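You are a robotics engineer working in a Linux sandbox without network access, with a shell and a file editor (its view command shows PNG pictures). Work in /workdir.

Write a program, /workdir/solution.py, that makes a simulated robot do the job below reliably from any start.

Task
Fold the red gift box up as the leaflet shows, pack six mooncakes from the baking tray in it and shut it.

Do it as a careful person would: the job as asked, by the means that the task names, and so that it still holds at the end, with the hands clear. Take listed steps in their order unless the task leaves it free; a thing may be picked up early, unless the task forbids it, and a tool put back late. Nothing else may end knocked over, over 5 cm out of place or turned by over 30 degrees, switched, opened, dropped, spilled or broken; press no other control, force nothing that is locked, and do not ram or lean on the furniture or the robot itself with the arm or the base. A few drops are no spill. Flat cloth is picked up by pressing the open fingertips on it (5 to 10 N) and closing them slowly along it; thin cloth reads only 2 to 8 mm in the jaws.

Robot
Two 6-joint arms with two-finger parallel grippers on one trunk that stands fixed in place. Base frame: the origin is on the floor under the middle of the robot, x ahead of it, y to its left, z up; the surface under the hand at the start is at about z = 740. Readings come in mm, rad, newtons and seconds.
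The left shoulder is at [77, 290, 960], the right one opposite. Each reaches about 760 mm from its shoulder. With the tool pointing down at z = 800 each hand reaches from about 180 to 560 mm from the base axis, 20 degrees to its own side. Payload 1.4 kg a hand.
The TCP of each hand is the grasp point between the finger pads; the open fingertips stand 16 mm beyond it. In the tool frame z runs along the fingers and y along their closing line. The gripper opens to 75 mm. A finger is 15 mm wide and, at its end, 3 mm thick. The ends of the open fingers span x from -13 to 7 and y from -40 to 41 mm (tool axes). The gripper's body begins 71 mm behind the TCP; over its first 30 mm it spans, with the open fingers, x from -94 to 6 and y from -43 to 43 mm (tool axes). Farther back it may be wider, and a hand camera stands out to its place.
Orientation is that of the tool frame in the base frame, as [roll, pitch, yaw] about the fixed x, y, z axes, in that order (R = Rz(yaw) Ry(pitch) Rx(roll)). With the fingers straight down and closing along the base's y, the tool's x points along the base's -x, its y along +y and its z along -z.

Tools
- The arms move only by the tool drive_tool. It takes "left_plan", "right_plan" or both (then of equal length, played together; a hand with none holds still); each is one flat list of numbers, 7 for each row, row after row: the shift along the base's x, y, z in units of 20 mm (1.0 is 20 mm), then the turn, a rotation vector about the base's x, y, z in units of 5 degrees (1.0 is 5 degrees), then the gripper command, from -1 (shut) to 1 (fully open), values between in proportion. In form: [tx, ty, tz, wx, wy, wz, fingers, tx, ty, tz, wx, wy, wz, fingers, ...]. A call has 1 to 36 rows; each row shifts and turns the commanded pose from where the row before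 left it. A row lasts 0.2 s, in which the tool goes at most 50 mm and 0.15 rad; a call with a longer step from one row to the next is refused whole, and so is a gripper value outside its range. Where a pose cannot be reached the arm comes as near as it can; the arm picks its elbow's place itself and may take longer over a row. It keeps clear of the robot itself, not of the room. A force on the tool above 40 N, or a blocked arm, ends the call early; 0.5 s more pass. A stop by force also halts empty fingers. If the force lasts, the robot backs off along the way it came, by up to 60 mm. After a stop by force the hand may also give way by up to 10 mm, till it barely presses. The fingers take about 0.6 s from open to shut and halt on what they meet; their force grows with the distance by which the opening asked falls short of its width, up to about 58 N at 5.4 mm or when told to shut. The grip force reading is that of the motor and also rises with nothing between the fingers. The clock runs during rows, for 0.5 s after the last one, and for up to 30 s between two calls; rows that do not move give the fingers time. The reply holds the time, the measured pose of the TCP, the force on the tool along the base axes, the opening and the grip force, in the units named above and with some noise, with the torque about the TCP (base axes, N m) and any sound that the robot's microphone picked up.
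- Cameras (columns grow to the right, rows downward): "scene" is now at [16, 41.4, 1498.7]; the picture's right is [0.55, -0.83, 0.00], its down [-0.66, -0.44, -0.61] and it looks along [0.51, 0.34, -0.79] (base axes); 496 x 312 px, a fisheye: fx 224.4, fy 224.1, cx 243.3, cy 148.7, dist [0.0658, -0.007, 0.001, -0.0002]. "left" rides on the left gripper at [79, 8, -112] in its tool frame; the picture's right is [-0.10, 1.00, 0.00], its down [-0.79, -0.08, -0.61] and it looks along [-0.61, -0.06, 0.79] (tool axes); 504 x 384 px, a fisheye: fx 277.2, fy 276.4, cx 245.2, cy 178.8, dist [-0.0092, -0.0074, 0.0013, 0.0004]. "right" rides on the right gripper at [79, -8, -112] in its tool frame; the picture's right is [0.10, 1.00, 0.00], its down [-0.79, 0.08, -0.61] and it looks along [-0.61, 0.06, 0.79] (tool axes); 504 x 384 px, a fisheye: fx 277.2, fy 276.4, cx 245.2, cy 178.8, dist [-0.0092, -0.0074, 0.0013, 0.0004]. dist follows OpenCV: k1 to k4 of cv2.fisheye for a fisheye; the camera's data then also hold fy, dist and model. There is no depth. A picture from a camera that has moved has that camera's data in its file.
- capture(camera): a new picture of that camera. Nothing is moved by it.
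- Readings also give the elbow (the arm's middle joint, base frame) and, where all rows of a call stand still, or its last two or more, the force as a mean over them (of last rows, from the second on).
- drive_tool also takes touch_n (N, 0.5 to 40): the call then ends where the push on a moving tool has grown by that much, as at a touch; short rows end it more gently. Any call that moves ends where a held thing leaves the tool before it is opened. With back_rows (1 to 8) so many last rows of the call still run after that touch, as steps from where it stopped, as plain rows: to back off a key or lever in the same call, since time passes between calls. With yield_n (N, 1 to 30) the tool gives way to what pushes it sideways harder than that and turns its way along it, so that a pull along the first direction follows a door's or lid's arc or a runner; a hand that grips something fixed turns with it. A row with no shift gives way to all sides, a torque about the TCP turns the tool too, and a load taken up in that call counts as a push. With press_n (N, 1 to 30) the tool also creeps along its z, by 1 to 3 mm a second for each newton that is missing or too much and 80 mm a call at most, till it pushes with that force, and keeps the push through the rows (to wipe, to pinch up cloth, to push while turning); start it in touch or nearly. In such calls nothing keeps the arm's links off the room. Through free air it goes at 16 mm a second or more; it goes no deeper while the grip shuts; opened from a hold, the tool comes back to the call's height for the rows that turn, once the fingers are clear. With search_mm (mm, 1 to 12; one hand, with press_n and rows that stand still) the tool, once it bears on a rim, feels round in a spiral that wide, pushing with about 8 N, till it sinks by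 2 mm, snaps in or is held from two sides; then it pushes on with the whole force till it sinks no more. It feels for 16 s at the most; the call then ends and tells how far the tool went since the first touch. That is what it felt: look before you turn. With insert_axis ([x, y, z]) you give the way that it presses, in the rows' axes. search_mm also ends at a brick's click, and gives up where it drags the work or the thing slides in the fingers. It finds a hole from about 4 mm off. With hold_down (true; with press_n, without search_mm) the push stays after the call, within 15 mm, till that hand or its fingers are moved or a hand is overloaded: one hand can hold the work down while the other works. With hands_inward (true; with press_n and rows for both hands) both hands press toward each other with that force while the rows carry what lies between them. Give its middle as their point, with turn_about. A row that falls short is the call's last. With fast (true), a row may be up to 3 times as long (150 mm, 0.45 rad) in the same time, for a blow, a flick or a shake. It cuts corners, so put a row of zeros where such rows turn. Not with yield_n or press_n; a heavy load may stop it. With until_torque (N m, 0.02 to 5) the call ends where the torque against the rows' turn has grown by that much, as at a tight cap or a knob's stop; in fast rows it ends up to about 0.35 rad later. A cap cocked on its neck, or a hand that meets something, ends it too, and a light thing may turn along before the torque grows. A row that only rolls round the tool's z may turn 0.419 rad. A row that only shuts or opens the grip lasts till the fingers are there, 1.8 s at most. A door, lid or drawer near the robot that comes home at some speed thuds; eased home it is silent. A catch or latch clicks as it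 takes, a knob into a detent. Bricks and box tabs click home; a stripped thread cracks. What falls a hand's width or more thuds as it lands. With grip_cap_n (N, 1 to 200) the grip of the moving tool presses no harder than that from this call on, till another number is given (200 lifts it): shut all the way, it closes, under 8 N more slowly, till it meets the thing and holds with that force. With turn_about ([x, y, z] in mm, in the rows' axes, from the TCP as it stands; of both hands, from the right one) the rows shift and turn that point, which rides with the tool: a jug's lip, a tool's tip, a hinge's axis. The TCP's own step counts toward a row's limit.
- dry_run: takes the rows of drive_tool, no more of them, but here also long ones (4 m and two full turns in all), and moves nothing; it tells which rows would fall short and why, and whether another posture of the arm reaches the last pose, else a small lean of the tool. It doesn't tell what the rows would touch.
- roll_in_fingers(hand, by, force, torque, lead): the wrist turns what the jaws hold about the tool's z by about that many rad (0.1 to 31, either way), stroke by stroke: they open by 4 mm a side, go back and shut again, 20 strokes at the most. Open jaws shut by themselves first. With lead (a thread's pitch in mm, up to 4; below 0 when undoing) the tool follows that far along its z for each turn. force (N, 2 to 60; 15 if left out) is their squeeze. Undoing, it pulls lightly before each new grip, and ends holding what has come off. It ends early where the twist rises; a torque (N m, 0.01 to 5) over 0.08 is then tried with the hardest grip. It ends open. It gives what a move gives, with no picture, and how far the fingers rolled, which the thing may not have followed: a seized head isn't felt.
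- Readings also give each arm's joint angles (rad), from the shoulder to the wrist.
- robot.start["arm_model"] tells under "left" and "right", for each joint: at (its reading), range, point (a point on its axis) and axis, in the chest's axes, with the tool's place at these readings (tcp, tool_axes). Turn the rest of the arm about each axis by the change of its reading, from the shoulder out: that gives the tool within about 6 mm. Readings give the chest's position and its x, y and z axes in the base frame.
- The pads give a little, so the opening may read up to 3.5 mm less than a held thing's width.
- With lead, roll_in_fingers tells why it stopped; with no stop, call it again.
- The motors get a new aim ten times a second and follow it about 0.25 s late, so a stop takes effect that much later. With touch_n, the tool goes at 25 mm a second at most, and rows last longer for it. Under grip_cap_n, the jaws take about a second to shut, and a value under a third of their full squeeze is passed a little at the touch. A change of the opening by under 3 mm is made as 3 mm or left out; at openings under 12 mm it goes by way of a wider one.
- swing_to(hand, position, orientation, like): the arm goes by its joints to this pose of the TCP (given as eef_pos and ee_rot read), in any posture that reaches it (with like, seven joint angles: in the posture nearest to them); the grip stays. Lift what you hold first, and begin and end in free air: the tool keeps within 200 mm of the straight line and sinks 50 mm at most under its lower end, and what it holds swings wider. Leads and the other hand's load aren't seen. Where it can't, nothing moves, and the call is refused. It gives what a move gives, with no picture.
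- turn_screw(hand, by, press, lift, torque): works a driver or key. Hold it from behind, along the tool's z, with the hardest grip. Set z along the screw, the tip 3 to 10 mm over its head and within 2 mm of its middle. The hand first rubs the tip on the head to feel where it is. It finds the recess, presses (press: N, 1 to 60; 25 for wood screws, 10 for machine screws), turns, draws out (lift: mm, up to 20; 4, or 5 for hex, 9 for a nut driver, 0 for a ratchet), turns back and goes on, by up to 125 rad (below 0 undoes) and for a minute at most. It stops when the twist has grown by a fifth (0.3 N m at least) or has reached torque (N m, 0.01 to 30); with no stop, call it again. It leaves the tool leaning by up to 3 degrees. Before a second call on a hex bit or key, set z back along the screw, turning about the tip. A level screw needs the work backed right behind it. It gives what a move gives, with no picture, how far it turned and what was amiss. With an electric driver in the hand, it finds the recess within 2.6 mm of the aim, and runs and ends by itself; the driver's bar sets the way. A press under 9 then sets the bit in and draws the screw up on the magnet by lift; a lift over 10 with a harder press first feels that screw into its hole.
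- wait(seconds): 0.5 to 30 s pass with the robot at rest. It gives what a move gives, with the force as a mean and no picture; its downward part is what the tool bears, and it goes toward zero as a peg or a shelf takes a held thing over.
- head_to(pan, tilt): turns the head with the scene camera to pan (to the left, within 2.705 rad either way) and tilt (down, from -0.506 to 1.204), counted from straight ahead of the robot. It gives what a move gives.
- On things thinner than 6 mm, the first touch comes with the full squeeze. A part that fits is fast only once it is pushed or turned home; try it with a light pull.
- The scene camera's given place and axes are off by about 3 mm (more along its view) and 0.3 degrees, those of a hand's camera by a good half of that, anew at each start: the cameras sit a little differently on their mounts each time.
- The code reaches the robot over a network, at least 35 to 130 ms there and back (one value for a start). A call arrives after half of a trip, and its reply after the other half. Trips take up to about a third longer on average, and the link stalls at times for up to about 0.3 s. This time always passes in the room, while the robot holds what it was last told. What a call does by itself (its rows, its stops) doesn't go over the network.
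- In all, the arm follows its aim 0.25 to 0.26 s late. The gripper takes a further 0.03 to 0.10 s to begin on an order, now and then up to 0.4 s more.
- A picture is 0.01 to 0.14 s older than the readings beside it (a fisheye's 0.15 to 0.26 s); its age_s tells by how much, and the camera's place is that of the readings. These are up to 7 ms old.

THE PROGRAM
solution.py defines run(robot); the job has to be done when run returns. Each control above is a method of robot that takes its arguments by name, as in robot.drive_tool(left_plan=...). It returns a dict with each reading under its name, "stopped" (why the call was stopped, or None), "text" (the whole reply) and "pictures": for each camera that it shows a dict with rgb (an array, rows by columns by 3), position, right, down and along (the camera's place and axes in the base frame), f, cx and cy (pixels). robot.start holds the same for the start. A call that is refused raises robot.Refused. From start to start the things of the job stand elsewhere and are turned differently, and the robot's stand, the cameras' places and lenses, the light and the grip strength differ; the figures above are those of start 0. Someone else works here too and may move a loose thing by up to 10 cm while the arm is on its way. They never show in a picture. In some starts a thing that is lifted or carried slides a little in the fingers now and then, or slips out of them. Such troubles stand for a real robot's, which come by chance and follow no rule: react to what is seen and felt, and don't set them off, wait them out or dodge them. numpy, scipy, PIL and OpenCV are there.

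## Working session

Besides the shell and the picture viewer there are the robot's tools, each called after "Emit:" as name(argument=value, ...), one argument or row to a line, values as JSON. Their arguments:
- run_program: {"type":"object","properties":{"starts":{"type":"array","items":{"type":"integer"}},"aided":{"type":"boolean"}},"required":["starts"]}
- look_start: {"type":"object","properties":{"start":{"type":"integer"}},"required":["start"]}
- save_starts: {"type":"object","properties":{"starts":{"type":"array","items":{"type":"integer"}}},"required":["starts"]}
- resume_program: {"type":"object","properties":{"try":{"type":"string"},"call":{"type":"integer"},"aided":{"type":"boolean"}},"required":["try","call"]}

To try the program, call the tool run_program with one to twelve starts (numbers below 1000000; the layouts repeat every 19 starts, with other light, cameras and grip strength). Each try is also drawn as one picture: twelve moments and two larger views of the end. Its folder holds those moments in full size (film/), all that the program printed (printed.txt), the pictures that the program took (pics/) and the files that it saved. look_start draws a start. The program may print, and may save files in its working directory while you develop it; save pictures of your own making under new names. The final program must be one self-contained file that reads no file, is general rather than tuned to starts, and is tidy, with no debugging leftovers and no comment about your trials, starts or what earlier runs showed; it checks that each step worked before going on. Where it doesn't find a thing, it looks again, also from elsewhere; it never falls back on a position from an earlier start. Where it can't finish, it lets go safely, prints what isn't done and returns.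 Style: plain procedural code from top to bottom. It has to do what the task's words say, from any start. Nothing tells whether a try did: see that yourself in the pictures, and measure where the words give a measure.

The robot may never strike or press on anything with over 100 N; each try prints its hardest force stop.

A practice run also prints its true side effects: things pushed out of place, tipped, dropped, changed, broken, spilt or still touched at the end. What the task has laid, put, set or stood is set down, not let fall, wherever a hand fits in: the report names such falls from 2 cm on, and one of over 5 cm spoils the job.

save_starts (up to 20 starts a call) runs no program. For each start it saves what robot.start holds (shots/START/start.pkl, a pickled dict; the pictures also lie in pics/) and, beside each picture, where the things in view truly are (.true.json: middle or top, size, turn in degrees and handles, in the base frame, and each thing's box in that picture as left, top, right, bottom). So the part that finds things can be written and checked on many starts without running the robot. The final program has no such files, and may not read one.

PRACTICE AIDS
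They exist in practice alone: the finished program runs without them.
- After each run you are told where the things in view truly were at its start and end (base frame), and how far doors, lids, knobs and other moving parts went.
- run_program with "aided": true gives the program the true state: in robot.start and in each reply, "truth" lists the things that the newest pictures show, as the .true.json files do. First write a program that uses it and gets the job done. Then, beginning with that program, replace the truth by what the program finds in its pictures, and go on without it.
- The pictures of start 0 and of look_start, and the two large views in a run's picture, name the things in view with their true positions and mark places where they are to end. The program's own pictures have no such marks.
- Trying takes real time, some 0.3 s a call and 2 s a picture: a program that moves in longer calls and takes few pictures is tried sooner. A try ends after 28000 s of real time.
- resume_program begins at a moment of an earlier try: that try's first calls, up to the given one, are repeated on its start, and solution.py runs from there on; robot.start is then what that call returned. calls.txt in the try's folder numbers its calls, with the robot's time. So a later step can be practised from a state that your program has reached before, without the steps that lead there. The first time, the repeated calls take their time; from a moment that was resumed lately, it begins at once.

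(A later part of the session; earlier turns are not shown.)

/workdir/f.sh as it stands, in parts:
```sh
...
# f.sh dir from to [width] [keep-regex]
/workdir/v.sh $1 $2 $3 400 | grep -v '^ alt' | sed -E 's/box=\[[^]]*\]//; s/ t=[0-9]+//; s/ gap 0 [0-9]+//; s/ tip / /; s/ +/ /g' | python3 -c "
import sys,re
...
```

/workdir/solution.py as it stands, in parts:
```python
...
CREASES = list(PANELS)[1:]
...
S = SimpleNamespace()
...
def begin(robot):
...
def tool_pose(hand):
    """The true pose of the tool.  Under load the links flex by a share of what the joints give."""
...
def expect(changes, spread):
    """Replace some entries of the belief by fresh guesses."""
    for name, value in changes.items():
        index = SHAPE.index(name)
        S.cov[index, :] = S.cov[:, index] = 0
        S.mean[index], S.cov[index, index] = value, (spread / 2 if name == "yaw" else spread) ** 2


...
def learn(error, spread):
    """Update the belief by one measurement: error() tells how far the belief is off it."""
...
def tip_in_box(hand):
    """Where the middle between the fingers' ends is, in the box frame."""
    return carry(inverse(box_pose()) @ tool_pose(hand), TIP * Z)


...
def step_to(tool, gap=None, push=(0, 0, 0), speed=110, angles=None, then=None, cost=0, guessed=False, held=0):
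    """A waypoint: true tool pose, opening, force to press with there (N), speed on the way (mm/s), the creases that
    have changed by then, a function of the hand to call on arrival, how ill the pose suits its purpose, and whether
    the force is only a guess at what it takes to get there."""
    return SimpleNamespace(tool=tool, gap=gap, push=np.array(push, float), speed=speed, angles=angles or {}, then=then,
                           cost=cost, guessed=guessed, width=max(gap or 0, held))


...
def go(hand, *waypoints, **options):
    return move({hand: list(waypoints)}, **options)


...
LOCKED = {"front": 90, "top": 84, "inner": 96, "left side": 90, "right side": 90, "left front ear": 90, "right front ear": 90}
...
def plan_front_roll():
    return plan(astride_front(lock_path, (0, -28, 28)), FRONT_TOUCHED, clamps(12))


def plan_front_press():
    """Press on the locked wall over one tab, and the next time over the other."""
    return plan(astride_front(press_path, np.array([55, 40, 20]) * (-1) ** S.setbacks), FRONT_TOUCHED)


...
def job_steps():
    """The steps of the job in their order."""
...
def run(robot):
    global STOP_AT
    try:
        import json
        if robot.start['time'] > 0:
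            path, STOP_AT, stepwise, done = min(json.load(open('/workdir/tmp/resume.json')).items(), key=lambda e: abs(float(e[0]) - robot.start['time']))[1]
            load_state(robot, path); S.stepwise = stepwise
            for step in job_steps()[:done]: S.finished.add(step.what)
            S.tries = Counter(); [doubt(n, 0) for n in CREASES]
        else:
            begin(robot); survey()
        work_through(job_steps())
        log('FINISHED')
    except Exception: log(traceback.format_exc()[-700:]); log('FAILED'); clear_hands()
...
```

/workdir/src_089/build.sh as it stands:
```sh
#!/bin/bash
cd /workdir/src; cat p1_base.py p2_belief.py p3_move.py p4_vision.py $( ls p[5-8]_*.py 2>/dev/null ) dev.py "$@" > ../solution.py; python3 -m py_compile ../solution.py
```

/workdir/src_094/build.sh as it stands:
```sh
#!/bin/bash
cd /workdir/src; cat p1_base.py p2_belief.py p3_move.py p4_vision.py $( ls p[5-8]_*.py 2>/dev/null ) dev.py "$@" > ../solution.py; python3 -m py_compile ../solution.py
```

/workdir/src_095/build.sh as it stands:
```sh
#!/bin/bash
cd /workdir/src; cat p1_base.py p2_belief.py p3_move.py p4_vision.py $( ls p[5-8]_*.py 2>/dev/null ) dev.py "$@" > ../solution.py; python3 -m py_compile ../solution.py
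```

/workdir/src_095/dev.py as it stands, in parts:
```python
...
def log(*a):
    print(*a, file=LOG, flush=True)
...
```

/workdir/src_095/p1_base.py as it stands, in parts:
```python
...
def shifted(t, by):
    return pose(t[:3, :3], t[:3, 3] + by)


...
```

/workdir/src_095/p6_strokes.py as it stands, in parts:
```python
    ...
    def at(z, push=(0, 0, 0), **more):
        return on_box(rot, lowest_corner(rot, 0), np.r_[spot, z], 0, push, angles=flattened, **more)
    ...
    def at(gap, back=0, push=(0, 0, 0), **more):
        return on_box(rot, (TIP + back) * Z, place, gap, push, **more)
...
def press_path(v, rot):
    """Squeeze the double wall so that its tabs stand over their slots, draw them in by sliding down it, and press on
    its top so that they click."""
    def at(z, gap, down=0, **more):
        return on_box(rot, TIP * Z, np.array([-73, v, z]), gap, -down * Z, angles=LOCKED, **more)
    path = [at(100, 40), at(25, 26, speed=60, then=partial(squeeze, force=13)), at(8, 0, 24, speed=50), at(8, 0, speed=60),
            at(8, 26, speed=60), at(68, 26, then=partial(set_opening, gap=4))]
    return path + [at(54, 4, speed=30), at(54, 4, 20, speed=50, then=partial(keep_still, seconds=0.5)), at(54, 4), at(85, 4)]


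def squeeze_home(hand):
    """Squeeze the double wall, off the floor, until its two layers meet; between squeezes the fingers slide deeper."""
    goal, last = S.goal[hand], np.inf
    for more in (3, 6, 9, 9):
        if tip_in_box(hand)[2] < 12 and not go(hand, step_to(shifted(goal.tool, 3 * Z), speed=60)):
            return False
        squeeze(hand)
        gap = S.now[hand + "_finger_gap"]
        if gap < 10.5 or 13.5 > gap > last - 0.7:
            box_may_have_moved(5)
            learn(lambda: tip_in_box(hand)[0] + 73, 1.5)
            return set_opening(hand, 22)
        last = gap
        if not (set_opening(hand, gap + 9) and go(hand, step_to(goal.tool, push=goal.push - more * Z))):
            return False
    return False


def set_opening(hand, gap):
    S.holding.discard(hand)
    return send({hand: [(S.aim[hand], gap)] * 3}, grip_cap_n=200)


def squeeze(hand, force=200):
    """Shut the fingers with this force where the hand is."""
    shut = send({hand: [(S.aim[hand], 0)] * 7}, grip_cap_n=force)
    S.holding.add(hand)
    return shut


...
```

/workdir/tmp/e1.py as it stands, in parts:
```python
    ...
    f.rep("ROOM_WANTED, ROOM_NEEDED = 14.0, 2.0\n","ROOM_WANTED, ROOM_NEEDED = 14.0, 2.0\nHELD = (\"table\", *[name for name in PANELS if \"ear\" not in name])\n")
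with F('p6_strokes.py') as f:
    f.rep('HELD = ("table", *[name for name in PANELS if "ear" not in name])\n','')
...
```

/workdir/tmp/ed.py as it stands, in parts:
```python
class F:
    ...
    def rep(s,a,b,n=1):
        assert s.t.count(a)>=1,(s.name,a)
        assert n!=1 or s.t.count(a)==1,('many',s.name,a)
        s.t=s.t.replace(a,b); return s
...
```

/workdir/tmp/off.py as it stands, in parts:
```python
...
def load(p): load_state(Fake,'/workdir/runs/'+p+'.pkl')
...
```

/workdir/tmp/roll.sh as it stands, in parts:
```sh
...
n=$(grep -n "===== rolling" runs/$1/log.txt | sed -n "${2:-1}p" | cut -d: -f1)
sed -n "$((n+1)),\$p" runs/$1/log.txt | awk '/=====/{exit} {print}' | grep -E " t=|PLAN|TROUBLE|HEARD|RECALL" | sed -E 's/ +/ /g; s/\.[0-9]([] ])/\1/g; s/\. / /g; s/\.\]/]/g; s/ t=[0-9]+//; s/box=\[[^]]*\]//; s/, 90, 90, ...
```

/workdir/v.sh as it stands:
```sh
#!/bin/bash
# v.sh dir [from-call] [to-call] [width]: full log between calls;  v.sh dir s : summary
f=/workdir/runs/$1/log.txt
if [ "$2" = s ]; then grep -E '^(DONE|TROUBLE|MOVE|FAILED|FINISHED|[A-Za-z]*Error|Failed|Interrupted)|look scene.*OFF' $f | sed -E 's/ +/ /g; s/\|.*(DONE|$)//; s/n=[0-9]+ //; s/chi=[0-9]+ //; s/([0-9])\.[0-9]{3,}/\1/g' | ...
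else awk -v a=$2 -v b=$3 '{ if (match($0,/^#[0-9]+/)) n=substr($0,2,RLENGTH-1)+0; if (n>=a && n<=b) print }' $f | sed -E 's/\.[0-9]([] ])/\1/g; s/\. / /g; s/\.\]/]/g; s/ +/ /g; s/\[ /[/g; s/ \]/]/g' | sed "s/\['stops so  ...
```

```bash
cd /workdir; ls -ld --time-style=+%H:%M runs/095_* | awk '{printf "%s ", $6}'; echo; cat > tmp/tr.py <<'E'
import re,sys,glob
pat=sys.argv[1]; n=int(sys.argv[2])
for f in sorted(glob.glob(f'/workdir/runs/{sys.argv[3]}*/log.txt')):
    L=open(f).read().split('\n'); cur=''; plan=''
    for i,l in enumerate(L):
        if l.startswith('====='): cur=l
        if l.startswith('PLAN'): plan=l
        if l.startswith('TROUBLE') and pat in cur:
            for x in [y for y in L[:i] if ' t=' in y][-n:]:
                x=re.sub(r'box=\[[^]]*\]| t=\d+|tip ','',x); x=re.sub(r'\.\d?(?=[\] ])','',x); x=re.sub(r' +',' ',x)
                print(f.split('/')[3][-2:],x[:int(sys.argv[4])])
E
python3 tmp/tr.py "right back ear" 1 095 140; python3 tmp/tr.py "packing" 3 095 130; python3 tmp/tr.py " wing" 1 095 140; grep -c RECALL runs/095*/log.txt | tr '\n' ' '
```

```text
09:37 09:51 09:50 09:40 09:34 09:41 09:42 09:46 09:41 09:40 
38 #172 l [128 -75 20] e [ 21 -24 14 ] [66] F [-0 -2 3 ] gap 0 39 | rbe=22 back=-5 lid=4 
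40 #213 l [120 -84 21 ] e [ 13 -26 8] [66] F [ 8 -9 3] gap 0 46 | rbe=19 back=-5 rw=8 rs=108 rfe=-21 
40 #240 l [127 -71 15] e [ 19 -15 5] [62] F [ 5 -3 2] gap 0 41 | rbe=12 rs=110 rw=8 rfe=-21 back=-3 lid=2 
40 #270 l [118 -76 18] e [ 27 -31 12] [77] F [ 5 -5 3] gap 0 44 | rbe=22 back=-8 rw=8 rs=112 rfe=-21 
40 #297 l [117 -84 22] e [ 10 -30 16] [61] F [ 1 -6 5] gap 0 41 | rbe=23 rs=103 rw=8 back=-4 
41 #180 l [123 -71 18] e [ 21 -21 11 ] [70] F [ 7 -5 0] gap 0 36 | rbe=19 front=2 back=-9 lid=6 
41 #207 l [121 -70 18] e [ 18 -10 10] [62] F [ 4 -1 0] gap 0 40 | rbe=19 rs=101 rfe=-13 back=-2 lid=2 
45 #204 l [122 -76 17] e [ 23 -28 8] [69] F [ 5 -5 2] gap 0 42 | rbe=22 ls=82 front=2 back=-8 lid=6 
46 #226 l [104 -62 20] e [ 24 -21 11] [88] F [ 3 -2 3] gap 0 45 | rbe=18 rs=110 rfe=-9 back=-6 lid=4 
47 #234 l [123 -70 15] e [ 19 -19 10] [64] F [ 6 -4 3] gap 0 31 | rbe=16 rs=108 rfe=-24 back=-4 lid=3 
47 #261 l [128 -77 14] e [ 22 -24 6] [62] F [ 4 -5 2] gap 0 43 | rbe=21 back=-7 lid=5 rs=111 
47 #292 l [106 -59 29] e [ 30 -17 21] [92] F [ 9 -3 5 ] gap 0 43 | rbe=25 rs=110 rfe=-24 back=-8 lid=6 
47 #319 l [117 -77 13 ] e [ 11 -25 0] [62] F [ 1 -3 1] gap 0 43 | rbe=36 back=-4 rs=98 lid=3 
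54 #191 l [117 -74 21] e [ 18 -25 6] [69] F [ 3 -4 2] gap 0 43 | rbe=33 back=-4 rs=100 
39 #731 l [ -38 -259 11] e [-0 2 -1] [] F [-0 -2 1] gap 53 0 | 
39 #732 l [ -38 -259 10] e [-0 2 -1] [] F [-0 2 1] gap 45 5 | 
39 #733 l [ -11 -161 72] e [ -46 -158 -3] [] F [-0 2 0] gap 18 0 stopped in row 8 (left hand): the held thing left the tool; the comm
45 #650 l [ 35 -176 15] e [ 0 -0 1] [] F [-0 2 0] gap 53 0 | 
45 #651 l [ 34 -176 12] e [-0 0 -0] [] F [-0 2 0] gap 0 16 | 
45 #652 l [ 35 -176 12] e [ 0 -0 -1] [] F [-0 0 0] gap 62 0 | 
46 #664 l [ 11 -193 13] e [-0 -2 -0] [] F [-0 0 1] gap 54 0 | 
46 #665 l [ 11 -193 13 ] e [-0 -2 -0] [] F [ 0 -0 3 ] gap 47 2 | 
46 #666 l [ -4 -128 73] e [ 23 -126 -3] [] F [-1 3 -0] gap 29 0 stopped in row 8 (left hand): the held thing left the tool; the comma
54 #539 r [-111 -330 12] e [ 0 0 -1] [] F [0 0 1] gap 54 0 | rfe=90 
54 #540 r [-110 -330 12] e [ 0 -0 -1] [] F [-1 0 2] gap 47 2 | rfe=90 
54 #541 r [-102 -294 47] e [ -79 -351 -28] [] F [ 0 1 -0] gap 32 0 stopped in row 5 (right hand): the held thing left the tool; the c
39 #576 r [192 -78 -2] e [-12 0 -18] [0, 148] F [ 3 1 -3] gap 0 45 | rw=28 back=11 rs=90 ['right hand out of reach, approached as far as the ar
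47 #545 r [ 193 -156 80] e [ 3 -3 -1] [] F [-2 -0 1] gap 74 0 | rw=18 rbe=86 rs=90 
54 #415 l [203 72 16] e [-0 -0 0] [0, 151] F [ 1 -0 0] gap 0 0 stopped in row 1 (left hand): the force on the tool passed its limit at 40 N (th
runs/095_start38/log.txt:4 runs/095_start39/log.txt:12 runs/095_start40/log.txt:9 runs/095_start41/log.txt:6 runs/095_start43/log.txt:11 runs/095_start45/log.txt:14 runs/095_start46/log.txt:7 runs/095_start47/log.txt:2 runs/095_start53/log.txt:4 runs/095_start54/log.txt:5 
```

```bash
cd /workdir; ./v.sh 095_start40 196 214 400 | grep -E " t=|PLAN" | sed -E 's/ t=[0-9]+//; s/ tip / /; s/ gap 0 [0-9]+//; s/box=\[[0-9]+ [0-9]+ /[/' | cut -c1-125; echo; ./s.sh 095_start40 160 340 | cut -c1-90; for s in 38 39 40 41 43 45 46 47 53 54; do grep -A3 "===== folding the right back ear" runs/095_start$s/log.txt | grep PLAN | sed -E 's/ +/ /g; s/PLAN 0 sweep//; s/\(123, -143\)//' | cut -c1-100 | sed "s/^/$s/"; done
```

```text
#197 r [-41 3 7] e [0 3 4] [] F [-0 -0 17] | [741 17 0] rs=89 rfe=-21 
#198 l [123 -145 90] e [0 0 1] [] F [-3 4 -0] | [741 17 0] rbe=-21 rs=89 rfe=-21 
#201 l [112 -137 8] e [0 1 0] [-21] F [-2 1 1] | [741 17 0] rbe=-21 rw=8 rs=89 rfe=-21 
#202 l [115 -124 7] e [-1 2 -1] [-21] F [-3 3 0] | [741 17 0] rbe=-21 rw=8 rs=89 rfe=-21 
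#203 l [120 -109 2] e [-2 3 -6] [-4] F [4 -5 -1] | [741 17 0] rbe=-3 rw=8 rs=91 rfe=-21 
#204 l [121 -110 8] e [-2 2 -4] [-4] F [-2 1 -1] | [741 17 0] rbe=-4 rw=8 rs=91 rfe=-21 
#205 l [146 -97 14] e [1 -2 1] [14] F [1 -3 0] | [741 17 0] rbe=6 rw=8 rs=91 rfe=-21 
#206 l [133 -91 4] e [0 -5 -10] [31] F [4 -5 -3] | [742 17 0] rbe=16 rw=8 rs=99 rfe=-21 
#207 l [133 -89 11] e [-0 -5 -8] [31] F [7 -7 -3] | [742 17 0] rbe=17 rw=8 rs=99 rfe=-21 
#208 l [122 -86 21] e [3 -14 -2] [48] F [-7 2 -0] | [742 17 1] rbe=18 rw=8 back=-2 rs=102 rfe=-21 
#209 l [123 -85 22] e [2 -17 1] [48] F [1 -4 1] | [742 17 1] rbe=18 rw=8 back=-2 rs=103 rfe=-21 
#210 l [124 -85 19] e [0 -19 1] [48] F [5 -7 2] | [742 17 1] rbe=18 rw=8 back=-3 rs=103 rfe=-21 
#211 l [120 -85 21] e [10 -26 3] [66] F [1 -2 0] | [743 17 1] rbe=19 back=-4 rw=8 rs=107 rfe=-21 
#212 l [120 -84 21] e [13 -26 6] [66] F [7 -8 1] | [743 17 1] rbe=19 back=-5 rw=8 rs=108 rfe=-21 
#213 l [120 -84 21] e [13 -26 8] [66] F [8 -9 3] | [743 17 1] rbe=19 back=-5 rw=8 rs=108 rfe=-21 
#214 l [113 -71 80] e [-4 -0 -8] [] F [-0 -0 -1] | [741 17 0] rbe=2 rs=89 rfe=-21 

#161 flbei | ls=74 lbe=84 
#190 frbei !swcs@213 un | rbe=2 rw=8 
#221 frbei !swcs@240 un |  
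#248 frbei !swcs@270 un |  
#278 frbei !swcs@297 un |  
#305 frbei | rs=85 rbe=87 
#336 flfei un | lfe=86 
FINISHED
41 l  z[-0.2 -0.5 -0.9]x[-0.2 0.9 -0.4] hold ((0, 0),) z[ 0.3 0.3 -0.9]x[ 0.7 -0.7 -0. ]
43 l  z[ 0. -0.2 -1. ]x[-0.8 -0.6 0.1] hold ((-42, 0),) z[ 0.3 0.3 -0.9]x[ 0.1 -0.9 -0.3]
45 l  z[-0. -0.2 -1. ]x[-1. -0. -0.] hold ((-42, 66),) z[ 0.5 0.5 -0.8]x[-0.9 0.1 -0.5]
45 l  z[-0.2 -0.5 -0.9]x[-1. 0. 0.2] hold ((-42, 0),) z[ 0.3 0.3 -0.9]x[ 0.1 -0.9 -0.3]
46 l  z[ 0. -0.5 -0.9]x[-0.9 0.3 -0.2] hold ((-42, -66),) z[ 0.5 0. -0.9]x[-0. -1. -0.]
46 l  z[-0.2 -0.5 -0.9]x[-1. 0. 0.2] hold ((-42, 0),) z[ 0.5 0. -0.9]x[0. 1. 0.]
47 l  z[ 0.5 0.1 -0.9]x[-0.8 -0.3 -0.5] hold ((-42, 0),) z[ 0.3 0.3 -0.9]x[ 0.1 -0.9 -0.3]
47 l  z[-0.2 -0.1 -1. ]x[ 0.5 0.9 -0.2] hold ((-42, 0),) z[ 0.3 0.3 -0.9]x[-0.6 -0.6 -0.5]
47 l  z[ 0. -0.2 -1. ]x[-0.5 0.9 -0.2] hold ((-42, 0),) z[ 0.3 0.3 -0.9]x[ 0.1 -0.9 -0.3]
53 l  z[-0.2 -0.3 -0.9]x[-1. 0. 0.2] hold ((0, 66),) z[ 0.3 0.3 -0.9]x[ 0.1 -0.9 -0.3]
54 l  z[ 0. -0.2 -1. ]x[ 0.8 0.6 -0.1] hold ((-42, 66),) z[ 0.5 0.5 -0.8]x[ 0.1 -0.9 -0.5]
54 l  z[-0. -0.2 -1. ]x[ 0.2 1. -0.2] hold ((-42, 66),) z[ 0.5 0.5 -0.8]x[ 0.1 -0.9 -0.5]
```

```bash
cd /workdir; cat > tmp/cakes.py <<'E'
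import pickle,glob,sys,numpy as np
for d in sys.argv[1:]:
    L=open(f'/workdir/runs/{d}/log.txt').read().split('\n')
    done=[int(l.split('call ')[1].split()[0]) for l in L if l.startswith('DONE packing mooncake 6')]
    if not done: continue
    best=None
    for f in sorted(glob.glob(f'/workdir/runs/{d}/w*.pkl')):
        n=int(f.split('/w')[-1].split('_')[0])
        if done[0]-12<=n<=done[0]+6:
            v=pickle.load(open(f,'rb'))[0]
            if 'box' in v['truth'] and (best is None or len(v['cakes'])>=len(best['cakes'])): best=v
    x,y,z,yaw,_=best['truth']['box']; c,s=np.cos(np.radians(yaw)),np.sin(np.radians(yaw))
    print(d[-2:],' '.join(f"({c*(p[0]-x)+s*(p[1]-y):.0f},{-s*(p[0]-x)+c*(p[1]-y):.0f},{p[2]-740:.0f})" for p in best['cakes']), L[-2][:20])
E
python3 tmp/cakes.py 095_start{38,39,40,41,45,46,47,54}
```

```text
38 (-27,53,15) (35,57,15) (-26,-59,15) (36,-2,15) (36,-58,15) (-25,-1,15) FINISHED
39 (-25,59,15) (34,57,15) (-29,-57,15) (-28,4,15) (33,0,15) (35,-55,15) FINISHED
40 (-27,56,15) (37,60,15) (-24,-58,15) (37,-1,15) (38,-58,15) (-23,-2,15) FINISHED
41 (-24,58,15) (35,56,15) (-30,-54,15) (36,2,15) (34,-58,15) (-26,2,15) FINISHED
45 (-25,58,15) (37,57,15) (-26,-58,15) (34,0,15) (36,-58,15) (-26,-1,15) FINISHED
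46 (-29,55,15) (32,55,15) (-26,-57,15) (33,7,15) (34,-57,15) (-28,-4,15) FINISHED
47 (-28,55,15) (37,59,15) (-26,-56,15) (34,-0,15) (35,-56,15) (-27,1,15) FINISHED
54 (-25,60,15) (33,60,15) (-27,-55,15) (35,1,15) (35,-58,15) (-27,4,15) FINISHED
```

```bash
cd /workdir; cat > tmp/rs2.py <<'E'
import re,glob
for f in sorted(glob.glob('/workdir/runs/09[45]_*/log.txt')+glob.glob('/workdir/runs/089_*/log.txt')):
    L=open(f).read().split('\n'); g=lambda pat,k:next((re.search(k+r'=(-?\d+)',l)[1] for l in L if l.startswith('DONE '+pat) and re.search(k+r'=(-?\d+)',l)),'-')
    n=sum('===== folding the right back ear' in l for l in L); nl=sum('===== folding the left back ear' in l for l in L)
    print(f.split('/')[3].replace('_start',':'),'ls',g('folding the right side','ls'),'x',nl,'| rs0',g('starting the right side','rs'),'rs',g('folding the right side','rs'),'x',n,'| roll ls',g('starting the front','ls'),'rs',g('starting the front','rs'),'x',sum('===== rolling' in l for l in L))
E
python3 tmp/rs2.py
```

```text
089:19 ls 87 x 1 | rs0 - rs - x 2 | roll ls 80 rs - x 1
089:20 ls 92 x 1 | rs0 - rs - x 1 | roll ls 82 rs - x 1
089:23 ls 93 x 1 | rs0 - rs - x 1 | roll ls 90 rs - x 9
089:24 ls 92 x 1 | rs0 - rs - x 1 | roll ls 84 rs - x 1
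089:25 ls 91 x 1 | rs0 - rs - x 1 | roll ls 82 rs - x 1
089:27 ls - x 0 | rs0 - rs - x 0 | roll ls - rs - x 0
089:29 ls 95 x 1 | rs0 - rs - x 1 | roll ls 86 rs - x 1
089:30 ls 84 x 1 | rs0 - rs - x 3 | roll ls 76 rs - x 9
089:31 ls 88 x 1 | rs0 - rs - x 1 | roll ls 84 rs - x 8
089:32 ls 92 x 1 | rs0 - rs - x 1 | roll ls 82 rs - x 1
094:21 ls 87 x 1 | rs0 - rs - x 6 | roll ls 81 rs - x 1
094:22 ls 90 x 1 | rs0 - rs - x 1 | roll ls 87 rs - x 8
094:26 ls 86 x 1 | rs0 - rs - x 1 | roll ls 82 rs - x 1
094:27 ls - x 0 | rs0 - rs - x 0 | roll ls - rs - x 0
094:28 ls - x 0 | rs0 - rs - x 0 | roll ls - rs - x 0
094:33 ls 91 x 1 | rs0 - rs - x 1 | roll ls 90 rs 79 x 1
094:34 ls 85 x 1 | rs0 - rs - x 2 | roll ls 76 rs - x 1
094:35 ls 88 x 1 | rs0 36 rs 36 x 1 | roll ls 84 rs 36 x 1
094:36 ls 87 x 1 | rs0 - rs - x 3 | roll ls 82 rs - x 1
094:37 ls 90 x 1 | rs0 - rs - x 1 | roll ls 82 rs - x 1
095:38 ls 87 x 1 | rs0 - rs - x 2 | roll ls 80 rs - x 1
095:39 ls 87 x 1 | rs0 - rs - x 1 | roll ls 84 rs - x 1
095:40 ls 84 x 1 | rs0 - rs - x 5 | roll ls 76 rs - x 5
095:41 ls 88 x 1 | rs0 - rs - x 3 | roll ls 82 rs - x 1
095:43 ls 87 x 1 | rs0 - rs - x 2 | roll ls 82 rs 90 x 8
095:45 ls 87 x 1 | rs0 - rs - x 2 | roll ls 83 rs 82 x 1
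095:46 ls 88 x 1 | rs0 - rs - x 2 | roll ls 85 rs - x 1
095:47 ls 86 x 1 | rs0 - rs - x 5 | roll ls 74 rs - x 1
095:53 ls 87 x 1 | rs0 - rs 54 x 1 | roll ls 81 rs 54 x 8
095:54 ls 86 x 1 | rs0 - rs - x 2 | roll ls 78 rs - x 1
```

```bash
cd /workdir; cat > tmp/rs2.py <<'E'
import re,glob
for f in sorted(glob.glob('/workdir/runs/09[45]_*/log.txt')+glob.glob('/workdir/runs/089_*/log.txt')):
    T=open(f).read().split('===== ')
    def first(t,k):
        m=re.search(r'\|[^\n]*\b'+k+r'=(-?\d+)',t); return m[1] if m else '-'
    def last(t,k):
        m=re.findall(r'\|[^\n]*\b'+k+r'=(-?\d+)',t); return m[-1] if m else '-'
    sw=[t for t in T if t.startswith('folding the right side')]
    ears=[first(t,'rs')+'/'+first(t,'rbe')+('x' if 'TROUBLE' in t else '+') for t in T if t.startswith('folding the right back ear')]
    roll=[first(t,'rs') for t in T if t.startswith('rolling')][:1]
    le=[first(t,'ls')+'/'+first(t,'lbe') for t in T if t.startswith('folding the left back ear')][:1]
    if sw: print(f.split('/')[3].replace('_start',':'),'rs0',first(sw[0],'rs'),'max',max(int(x) for x in re.findall(r'\brs=(-?\d+)',sw[-1])+[0]),'n',len(sw),'ears',*ears,'| roll',*roll,'| left',*le)
E
python3 tmp/rs2.py
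```

```text
089:19 rs0 12 max 150 n 1 ears 89/-20x 89/1+ | roll 85 | left 84/-12
089:20 rs0 12 max 147 n 1 ears 87/-13+ | roll 84 | left 94/-32
089:23 rs0 12 max 147 n 1 ears 88/-14+ | roll 81 | left 91/-33
089:24 rs0 12 max 147 n 1 ears 87/-13+ | roll 84 | left 90/-33
089:25 rs0 11 max 148 n 1 ears 88/-16+ | roll 84 | left 85/-26
089:29 rs0 12 max 148 n 1 ears 88/-16+ | roll 85 | left 92/-41
089:30 rs0 12 max 148 n 1 ears 88/-16x 88/1x 88/2+ | roll 87 | left 88/-1
089:31 rs0 11 max 147 n 1 ears 88/-14+ | roll 86 | left 91/-16
089:32 rs0 12 max 144 n 1 ears 86/-10+ | roll 86 | left 89/-31
094:21 rs0 9 max 150 n 1 ears 89/-20+ 89/2x 89/2x 89/2x 89/7x 89/7+ | roll 85 | left 94/-11
094:22 rs0 10 max 149 n 1 ears 88/-16+ | roll 87 | left 87/-32
094:26 rs0 12 max 141 n 1 ears 84/-1+ | roll 82 | left 84/-10
094:28 rs0 9 max 9 n 11 ears | roll | left
094:33 rs0 9 max 148 n 1 ears 88/-15+ | roll 81 | left 88/-34
094:34 rs0 10 max 151 n 1 ears 90/-22x 90/2+ | roll 86 | left 90/-5
094:35 rs0 35 max 158 n 1 ears 93/-35+ | roll 87 | left 91/-16
094:36 rs0 8 max 148 n 1 ears 88/-16x 88/10+ 83/68+ | roll 84 | left 92/-13
094:37 rs0 9 max 158 n 1 ears 82/-35+ | roll 85 | left 86/-25
095:38 rs0 16 max 149 n 1 ears 89/-18x 89/2+ | roll 86 | left 93/-13
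095:39 rs0 15 max 158 n 1 ears 94/-38+ | roll 85 | left 90/-32
095:40 rs0 15 max 150 n 2 ears 89/-21x 89/2x 89/2x 89/1x 89/2+ | roll 86 | left 87/-1
095:41 rs0 16 max 146 n 1 ears 87/-13x 87/2x 87/3+ | roll 85 | left 92/-38
095:43 rs0 12 max 150 n 1 ears 89/-21+ 90/46+ | roll 86 | left 84/-24
095:45 rs0 16 max 147 n 1 ears 88/-13x 88/5+ | roll 87 | left 89/-23
095:46 rs0 15 max 143 n 2 ears 86/-9x 86/6+ | roll 85 | left 91/-20
095:47 rs0 16 max 152 n 1 ears 90/-24x 90/2x 87/2x 90/2x 90/10+ | roll 84 | left 83/-9
095:53 rs0 13 max 140 n 2 ears 84/-1+ | roll 81 | left 86/-13
095:54 rs0 13 max 147 n 1 ears 83/-14x 88/13+ | roll 84 | left 96/-9
```

```bash
cd /workdir/src; cat > ../tmp/e2.py <<'E'
import sys; sys.path.insert(0,'/workdir/tmp')
from ed import F
with F('p6_strokes.py') as f:
    f.rep('''    """Squeeze the double wall so that its tabs stand over their slots, draw them in by sliding down it, and press on
    its top so that they click."""''','''    """Draw the double wall's tabs into their slots, and press on its top so that they sit deep."""''')
    f.rep('''    path = [at(100, 40), at(25, 26, speed=60, then=partial(squeeze, force=13)), at(8, 0, 24, speed=50), at(8, 0, speed=60),
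            at(8, 26, speed=60), at(68, 26, then=partial(set_opening, gap=4))]
''','''    path = [at(100, 40), at(23, 26, speed=60, then=draw_tabs_in), at(68, 26, then=partial(set_opening, gap=4))]
''')
    f.rep('''            learn(lambda: tip_in_box(hand)[0] + 73, 1.5)
            return set_opening(hand, 22)
''','''            learn(lambda: tip_in_box(hand)[0] + 73, 1.5)
            return draw_tabs_in(hand)
''')
    f.rep('''def set_opening(hand, gap):''','''def draw_tabs_in(hand):
    """Squeeze the double wall so that its tabs stand over their slots, then ease the grip and slide down it."""
    if S.clicks < 2:
        if not (squeeze(hand) and squeeze(hand, 13)):
            return False
        low = shifted(tool_pose(hand), (8 - tip_in_box(hand)[2]) * Z)
        if not go(hand, step_to(low, 0, -24 * Z, speed=50), step_to(low, 0, speed=60)):
            return False
    return set_opening(hand, 24)


def set_opening(hand, gap):''')
E
python3 ../tmp/e2.py; cat > final.sh <<'E'
#!/bin/bash
cd /workdir/src; cat p[1-8]_*.py | grep -v '#D$' > ../solution.py; python3 -m py_compile ../solution.py; python3 ../tmp/lint.py ../solution.py
E
chmod +x final.sh; cat > ../tmp/lint.py <<'E'
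import ast,sys,builtins,re
src=open(sys.argv[1]).read(); t=ast.parse(src)
top=set()
for n in t.body:
    if isinstance(n,(ast.FunctionDef,ast.ClassDef)): top.add(n.name)
    elif isinstance(n,(ast.Import,ast.ImportFrom)): top|={(a.asname or a.name).split('.')[0] for a in n.names}
    else: top|={x.id for x in ast.walk(n) if isinstance(x,ast.Name) and isinstance(x.ctx,ast.Store)}
loads={x.id for x in ast.walk(t) if isinstance(x,ast.Name) and isinstance(x.ctx,ast.Load)}
print('unused:',sorted(top-loads-{'run'}))
for n in t.body:
    if isinstance(n,ast.FunctionDef):
        st={x.id for x in ast.walk(n) if isinstance(x,ast.Name) and isinstance(x.ctx,ast.Store)}
        loc=st|{x.arg for x in ast.walk(n) if isinstance(x,ast.arg)}|{x.name for x in ast.walk(n) if isinstance(x,(ast.FunctionDef,ast.ExceptHandler))}
        ld={x.id for x in ast.walk(n) if isinstance(x,ast.Name) and isinstance(x.ctx,ast.Load)}
        if ld-loc-top-set(dir(builtins)): print('undefined',n.name,ld-loc-top-set(dir(builtins)))
        un=(st|{x.arg for x in ast.walk(n) if isinstance(x,ast.arg)})-ld-{'_'}
        if un: print('unused local',n.name,un)
a=set(re.findall(r'\bS\.(\w+)',src)); print('S:',sorted(a)); print(len(src.split('\n')),'lines; longest',max(map(len,src.split('\n'))))
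E
./final.sh; grep -n "#D" ../solution.py; grep -nE "open\(|truth|pickle|import " ../solution.py; cat p1_base.py | head -60
```

```text
unused: ['on_level']
unused local keep_still {'hand'}
S: ['aim', 'arm', 'blocks', 'cakes', 'clicks', 'cov', 'finished', 'gap', 'gaze', 'goal', 'guesses', 'holding', 'mean', 'now', 'packed', 'refusals', 'robot', 'sense', 'setbacks', 'table', 'things', 'tries', 'unseen', 'view', 'worked']
2476 lines; longest 163
6:import re
7:from collections import Counter
8:from contextlib import suppress
9:from functools import partial
10:from itertools import repeat
11:from types import SimpleNamespace
13:import cv2
14:import numpy as np
15:from scipy.ndimage import gaussian_filter, map_coordinates
16:from scipy.spatial.distance import cdist
17:from scipy.spatial.transform import Rotation
"""Fold the red gift box, pack six mooncakes from the tray in it and shut it.

Lengths are in mm.  The box frame has its origin on the table under the middle of the box's
floor, u (x) toward the lid, v (y) to the left and z up.  Poses are 4 x 4 matrices.
"""
import re
from collections import Counter
from contextlib import suppress
from functools import partial
from itertools import repeat
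from types import SimpleNamespace

import cv2
import numpy as np
from scipy.ndimage import gaussian_filter, map_coordinates
from scipy.spatial.distance import cdist
from scipy.spatial.transform import Rotation

HANDS = ("left", "right")
TABLE = 740.0
X, Y, Z = np.eye(3)
CUBE = np.array([(x, y, z) for x in (-1, 1) for y in (-1, 1) for z in (-1, 1)])


class Failed(Exception):
    """A step did not work out and cannot be repaired."""


class Interrupted(Exception):
    """A stroke cannot go on as planned, but may be tried anew."""


# ---------------------------------------------------------------- geometry

def unit(v):
    v = np.asarray(v, float)
    return v / (np.linalg.norm(v, axis=-1, keepdims=True) + 1e-12)


def turn(axis, degrees):
    """Rotation matrix about a unit axis."""
    x, y, z = axis
    k = np.array([[0, -z, y], [z, 0, -x], [-y, x, 0]])
    a = np.radians(degrees)
    return np.eye(3) + np.sin(a) * k + (1 - np.cos(a)) * k @ k


def from_rotvec(w):
    """Rotation matrix of a rotation vector given in degrees."""
    return turn(unit(w), np.linalg.norm(w))


def to_rotvec(rot):
    """Rotation vector of a matrix, in degrees."""
    s = np.array([rot[2, 1] - rot[1, 2], rot[0, 2] - rot[2, 0], rot[1, 0] - rot[0, 1]]) / 2
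    c = (np.trace(rot) - 1) / 2
    if c < -0.9:
        return Rotation.from_matrix(rot).as_rotvec(degrees=True)
    return unit(s) * np.degrees(np.arctan2(np.linalg.norm(s), c))
```

```bash
cd /workdir/src; grep -nE '#|"""' p1_base.py p4_vision.py | cut -d: -f3- | cut -c1-170 | sed -n 1,110p
```

```text
"""Fold the red gift box, pack six mooncakes from the tray in it and shut it.
"""
    """A step did not work out and cannot be repaired."""
    """A stroke cannot go on as planned, but may be tried anew."""
# ---------------------------------------------------------------- geometry
    """Rotation matrix about a unit axis."""
    """Rotation matrix of a rotation vector given in degrees."""
    """Rotation vector of a matrix, in degrees."""
    """The motion that turns about the line through a point."""
    """Shift a pose by step[:3] and turn it about its own origin by step[3:]."""
    """The step that nudges pose b into pose a."""
# ---------------------------------------------------------------- the arms
    """An arm with all its joints at zero: a point and the axis of each joint, and the tool's pose."""
    """Tool pose, and a point and the axis of each joint, at joint angles q (degrees)."""
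    """Joint angles for a tool pose or an array of them.  They may lie outside the joints' ranges."""
    """By how many degrees the joints stay off their stops, and the elbow off a stretched arm."""
    """Rough torque of the arm's own weight about each joint, N m."""
# What an arm's readings hide: joint offsets, sag, play, an offset of the tool, an offset of the
# whole arm, the seat of the camera, and a remainder that changes from pose to pose.
    """Where the tool really is when it reads so, its joints having last turned in this sense."""
    """Convex pieces of the gripper in the tool frame: two fingers in two pieces each, body, wrist, camera."""
# ---------------------------------------------------------------- the box
    """Each panel of the flat blank: its parent, a point and the axis of its crease, its outline."""
    """For each panel, the motion from the flat blank to its place, with creases bent by these angles."""
# ---------------------------------------------------------------- seeing
    """Pixels of base-frame points in a fisheye picture."""
    """Where the camera truly stood, under these values of the belief."""
    """Mark in a mask what a convex body covers."""
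    """The pixels that the robot itself may cover, and the lens's black corners."""
    """A picture with its camera's pose and the robot's mask."""
    trace("picture", reply, view)  #D
    """Add maps of the red card and of its cut edges, which show as thin tan lines."""
    """Points round each panel of the flat blank: panel, place, outward direction, and whether the card is cut there."""
LINE = 11      # the contrast from which a tan line counts
    """The pose of each panel in the base frame, as one array."""
    """The box as it would look: for each pixel (at twice the resolution) whether card covers it."""
    """Points given each in its own panel's frame, in the base frame."""
    """Whether no panel stands between the camera and each point."""
    """Whether each of these points, one for each edge sample, lies in another panel than the sample's own."""
    """The edge samples that show in this view, as the box's outline or as a tan line: panel, place in it, pixel,
    outward normal, and whether it is a line."""
    """Along each normal, the nearest tan line within reach: offset, and whether found."""
    """Along each normal, the nearest place within reach where red card ends: offset, and whether found."""
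    """Fit camera pose, box pose and creases to the box's outline in a picture, starting from the belief."""
    """Points on the outline of both fingers as their own camera sees it (tool frame), and the way along it."""
    """Learn how the camera sits on its hand from the fingers' outline against the red card."""
    """Roughly where on the table the box is, with its creases as believed, by the red area it covers."""
    """How much tells against the box having this pose and these creases, in square mm: card where there is none,
    red where no card is, and tan lines that are missing."""
    """What becomes of a belief with these guesses put in and the box fitted anew, and how well it suits the picture."""
    """For the edge samples of these panels, whether each was found where the fit has it."""
    """For panels whose edges are not where they are believed, the two best changes of a single crease."""
    """Note for changed creases how many of their edge samples must yet be seen."""
    """Find the box in a picture and learn from it, though it may have been moved, have sprung open or be in another of
    the guessed states.  Returns the share of its edges that was found."""
        if option: log('   alt', round(best.misfit), round(best.agreement, 2), '->', round(trial.misfit), round(trial.agreement, 2), {k: round(v) for k, v in option.items
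    trace("seen", best.fit, view)  #D
    """How well the orange pixels show the outline of a cake that stands on each of these points."""
    """The points on which mooncakes stand."""
    """A point of the leaflet, which leans back on its foot, in the frame of that foot."""
    """The pose of the leaflet's foot, found by its ten red drawings, or None."""
    log('leaflet', round(score, 2), np.array(place[:2]), yaw)  #D
    """The tray lies under the two rows of cakes."""
    """Keep the cakes that are not packed, given by name and foot, among the things on the table."""
```

```bash
cd /workdir/src; grep -n "on_level" -A5 p*.py | head -12; python3 - <<'E'
import re
s=open('p4_vision.py').read()
n=re.sub(r'def on_level\(.*?\n\n\n','',s,count=1,flags=re.S); print(len(s)-len(n)); open('p4_vision.py','w').write(n)
E
./final.sh; cp -r /workdir/src /workdir/src_096; cp ../solution.py ../final_096.py; cd ../tmp; OMP_NUM_THREADS=1 python3 - <<'E'
import pickle
exec(open('/workdir/solution.py').read())
class Fake: start=pickle.load(open('/workdir/shots/3/start.pkl','rb'))
begin(Fake); S.mean[[0,1,5]]=405,170,35
expect({'left side':88,'right side':86,'front':28,**{e:86 for e in CREASES if 'ear' in e}},1)
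print(len(job_steps()), round(plan_front_roll().cost)); expect(LOCKED,1); print(round(plan_front_press().cost))
E
```

```text
p4_vision.py:22:def on_level(view, pixels, z):
p4_vision.py-23-    r = rays(view, pixels)
p4_vision.py-24-    return view.pose[:3, 3] + r * ((z - view.pose[2, 3]) / np.minimum(r[..., 2], -1e-3))[..., None]
p4_vision.py-25-
p4_vision.py-26-
p4_vision.py-27-def camera_pose(view, mean):
160
unused: ['rays']
unused local keep_still {'hand'}
S: ['aim', 'arm', 'blocks', 'cakes', 'clicks', 'cov', 'finished', 'gap', 'gaze', 'goal', 'guesses', 'holding', 'mean', 'now', 'packed', 'refusals', 'robot', 'sense', 'setbacks', 'table', 'things', 'tries', 'unseen', 'view', 'worked']
2471 lines; longest 163
28 21
0
```

```bash
cd /workdir/src; python3 - <<'E'
import re
s=open('p4_vision.py').read()
n=re.sub(r'def rays\(.*?\n\n\n','',s,count=1,flags=re.S); print(len(s)-len(n)); open('p4_vision.py','w').write(n)
E
./final.sh | cut -c1-80; ./build.sh; python3 ../tmp/lint.py ../solution.py | grep undefined; ./final.sh >/dev/null; cp p*.py ../src_096/; cp ../solution.py ../final_096.py; tail -14 ../solution.py
```

```text
330
unused: []
unused local keep_still {'hand'}
S: ['aim', 'arm', 'blocks', 'cakes', 'clicks', 'cov', 'finished', 'gap', 'gaze',
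2462 lines; longest 163
undefined run {'json'}
        S.refusals *= S.setbacks > 0
        S.tries[step.what] += attempt(step.what, step.planner, step.places)


def run(robot):
    begin(robot)
    steps = job_steps()
    try:
        survey()
        work_through(steps)
        print("The box is folded, packed with six mooncakes and shut.")
    except (Failed, Interrupted) as trouble:
        clear_hands()
        print(f"Stopped: {trouble}.  Not done:", ", ".join(step.what for step in steps[steps.index(first_undone(steps) or steps[-1]):]))
```

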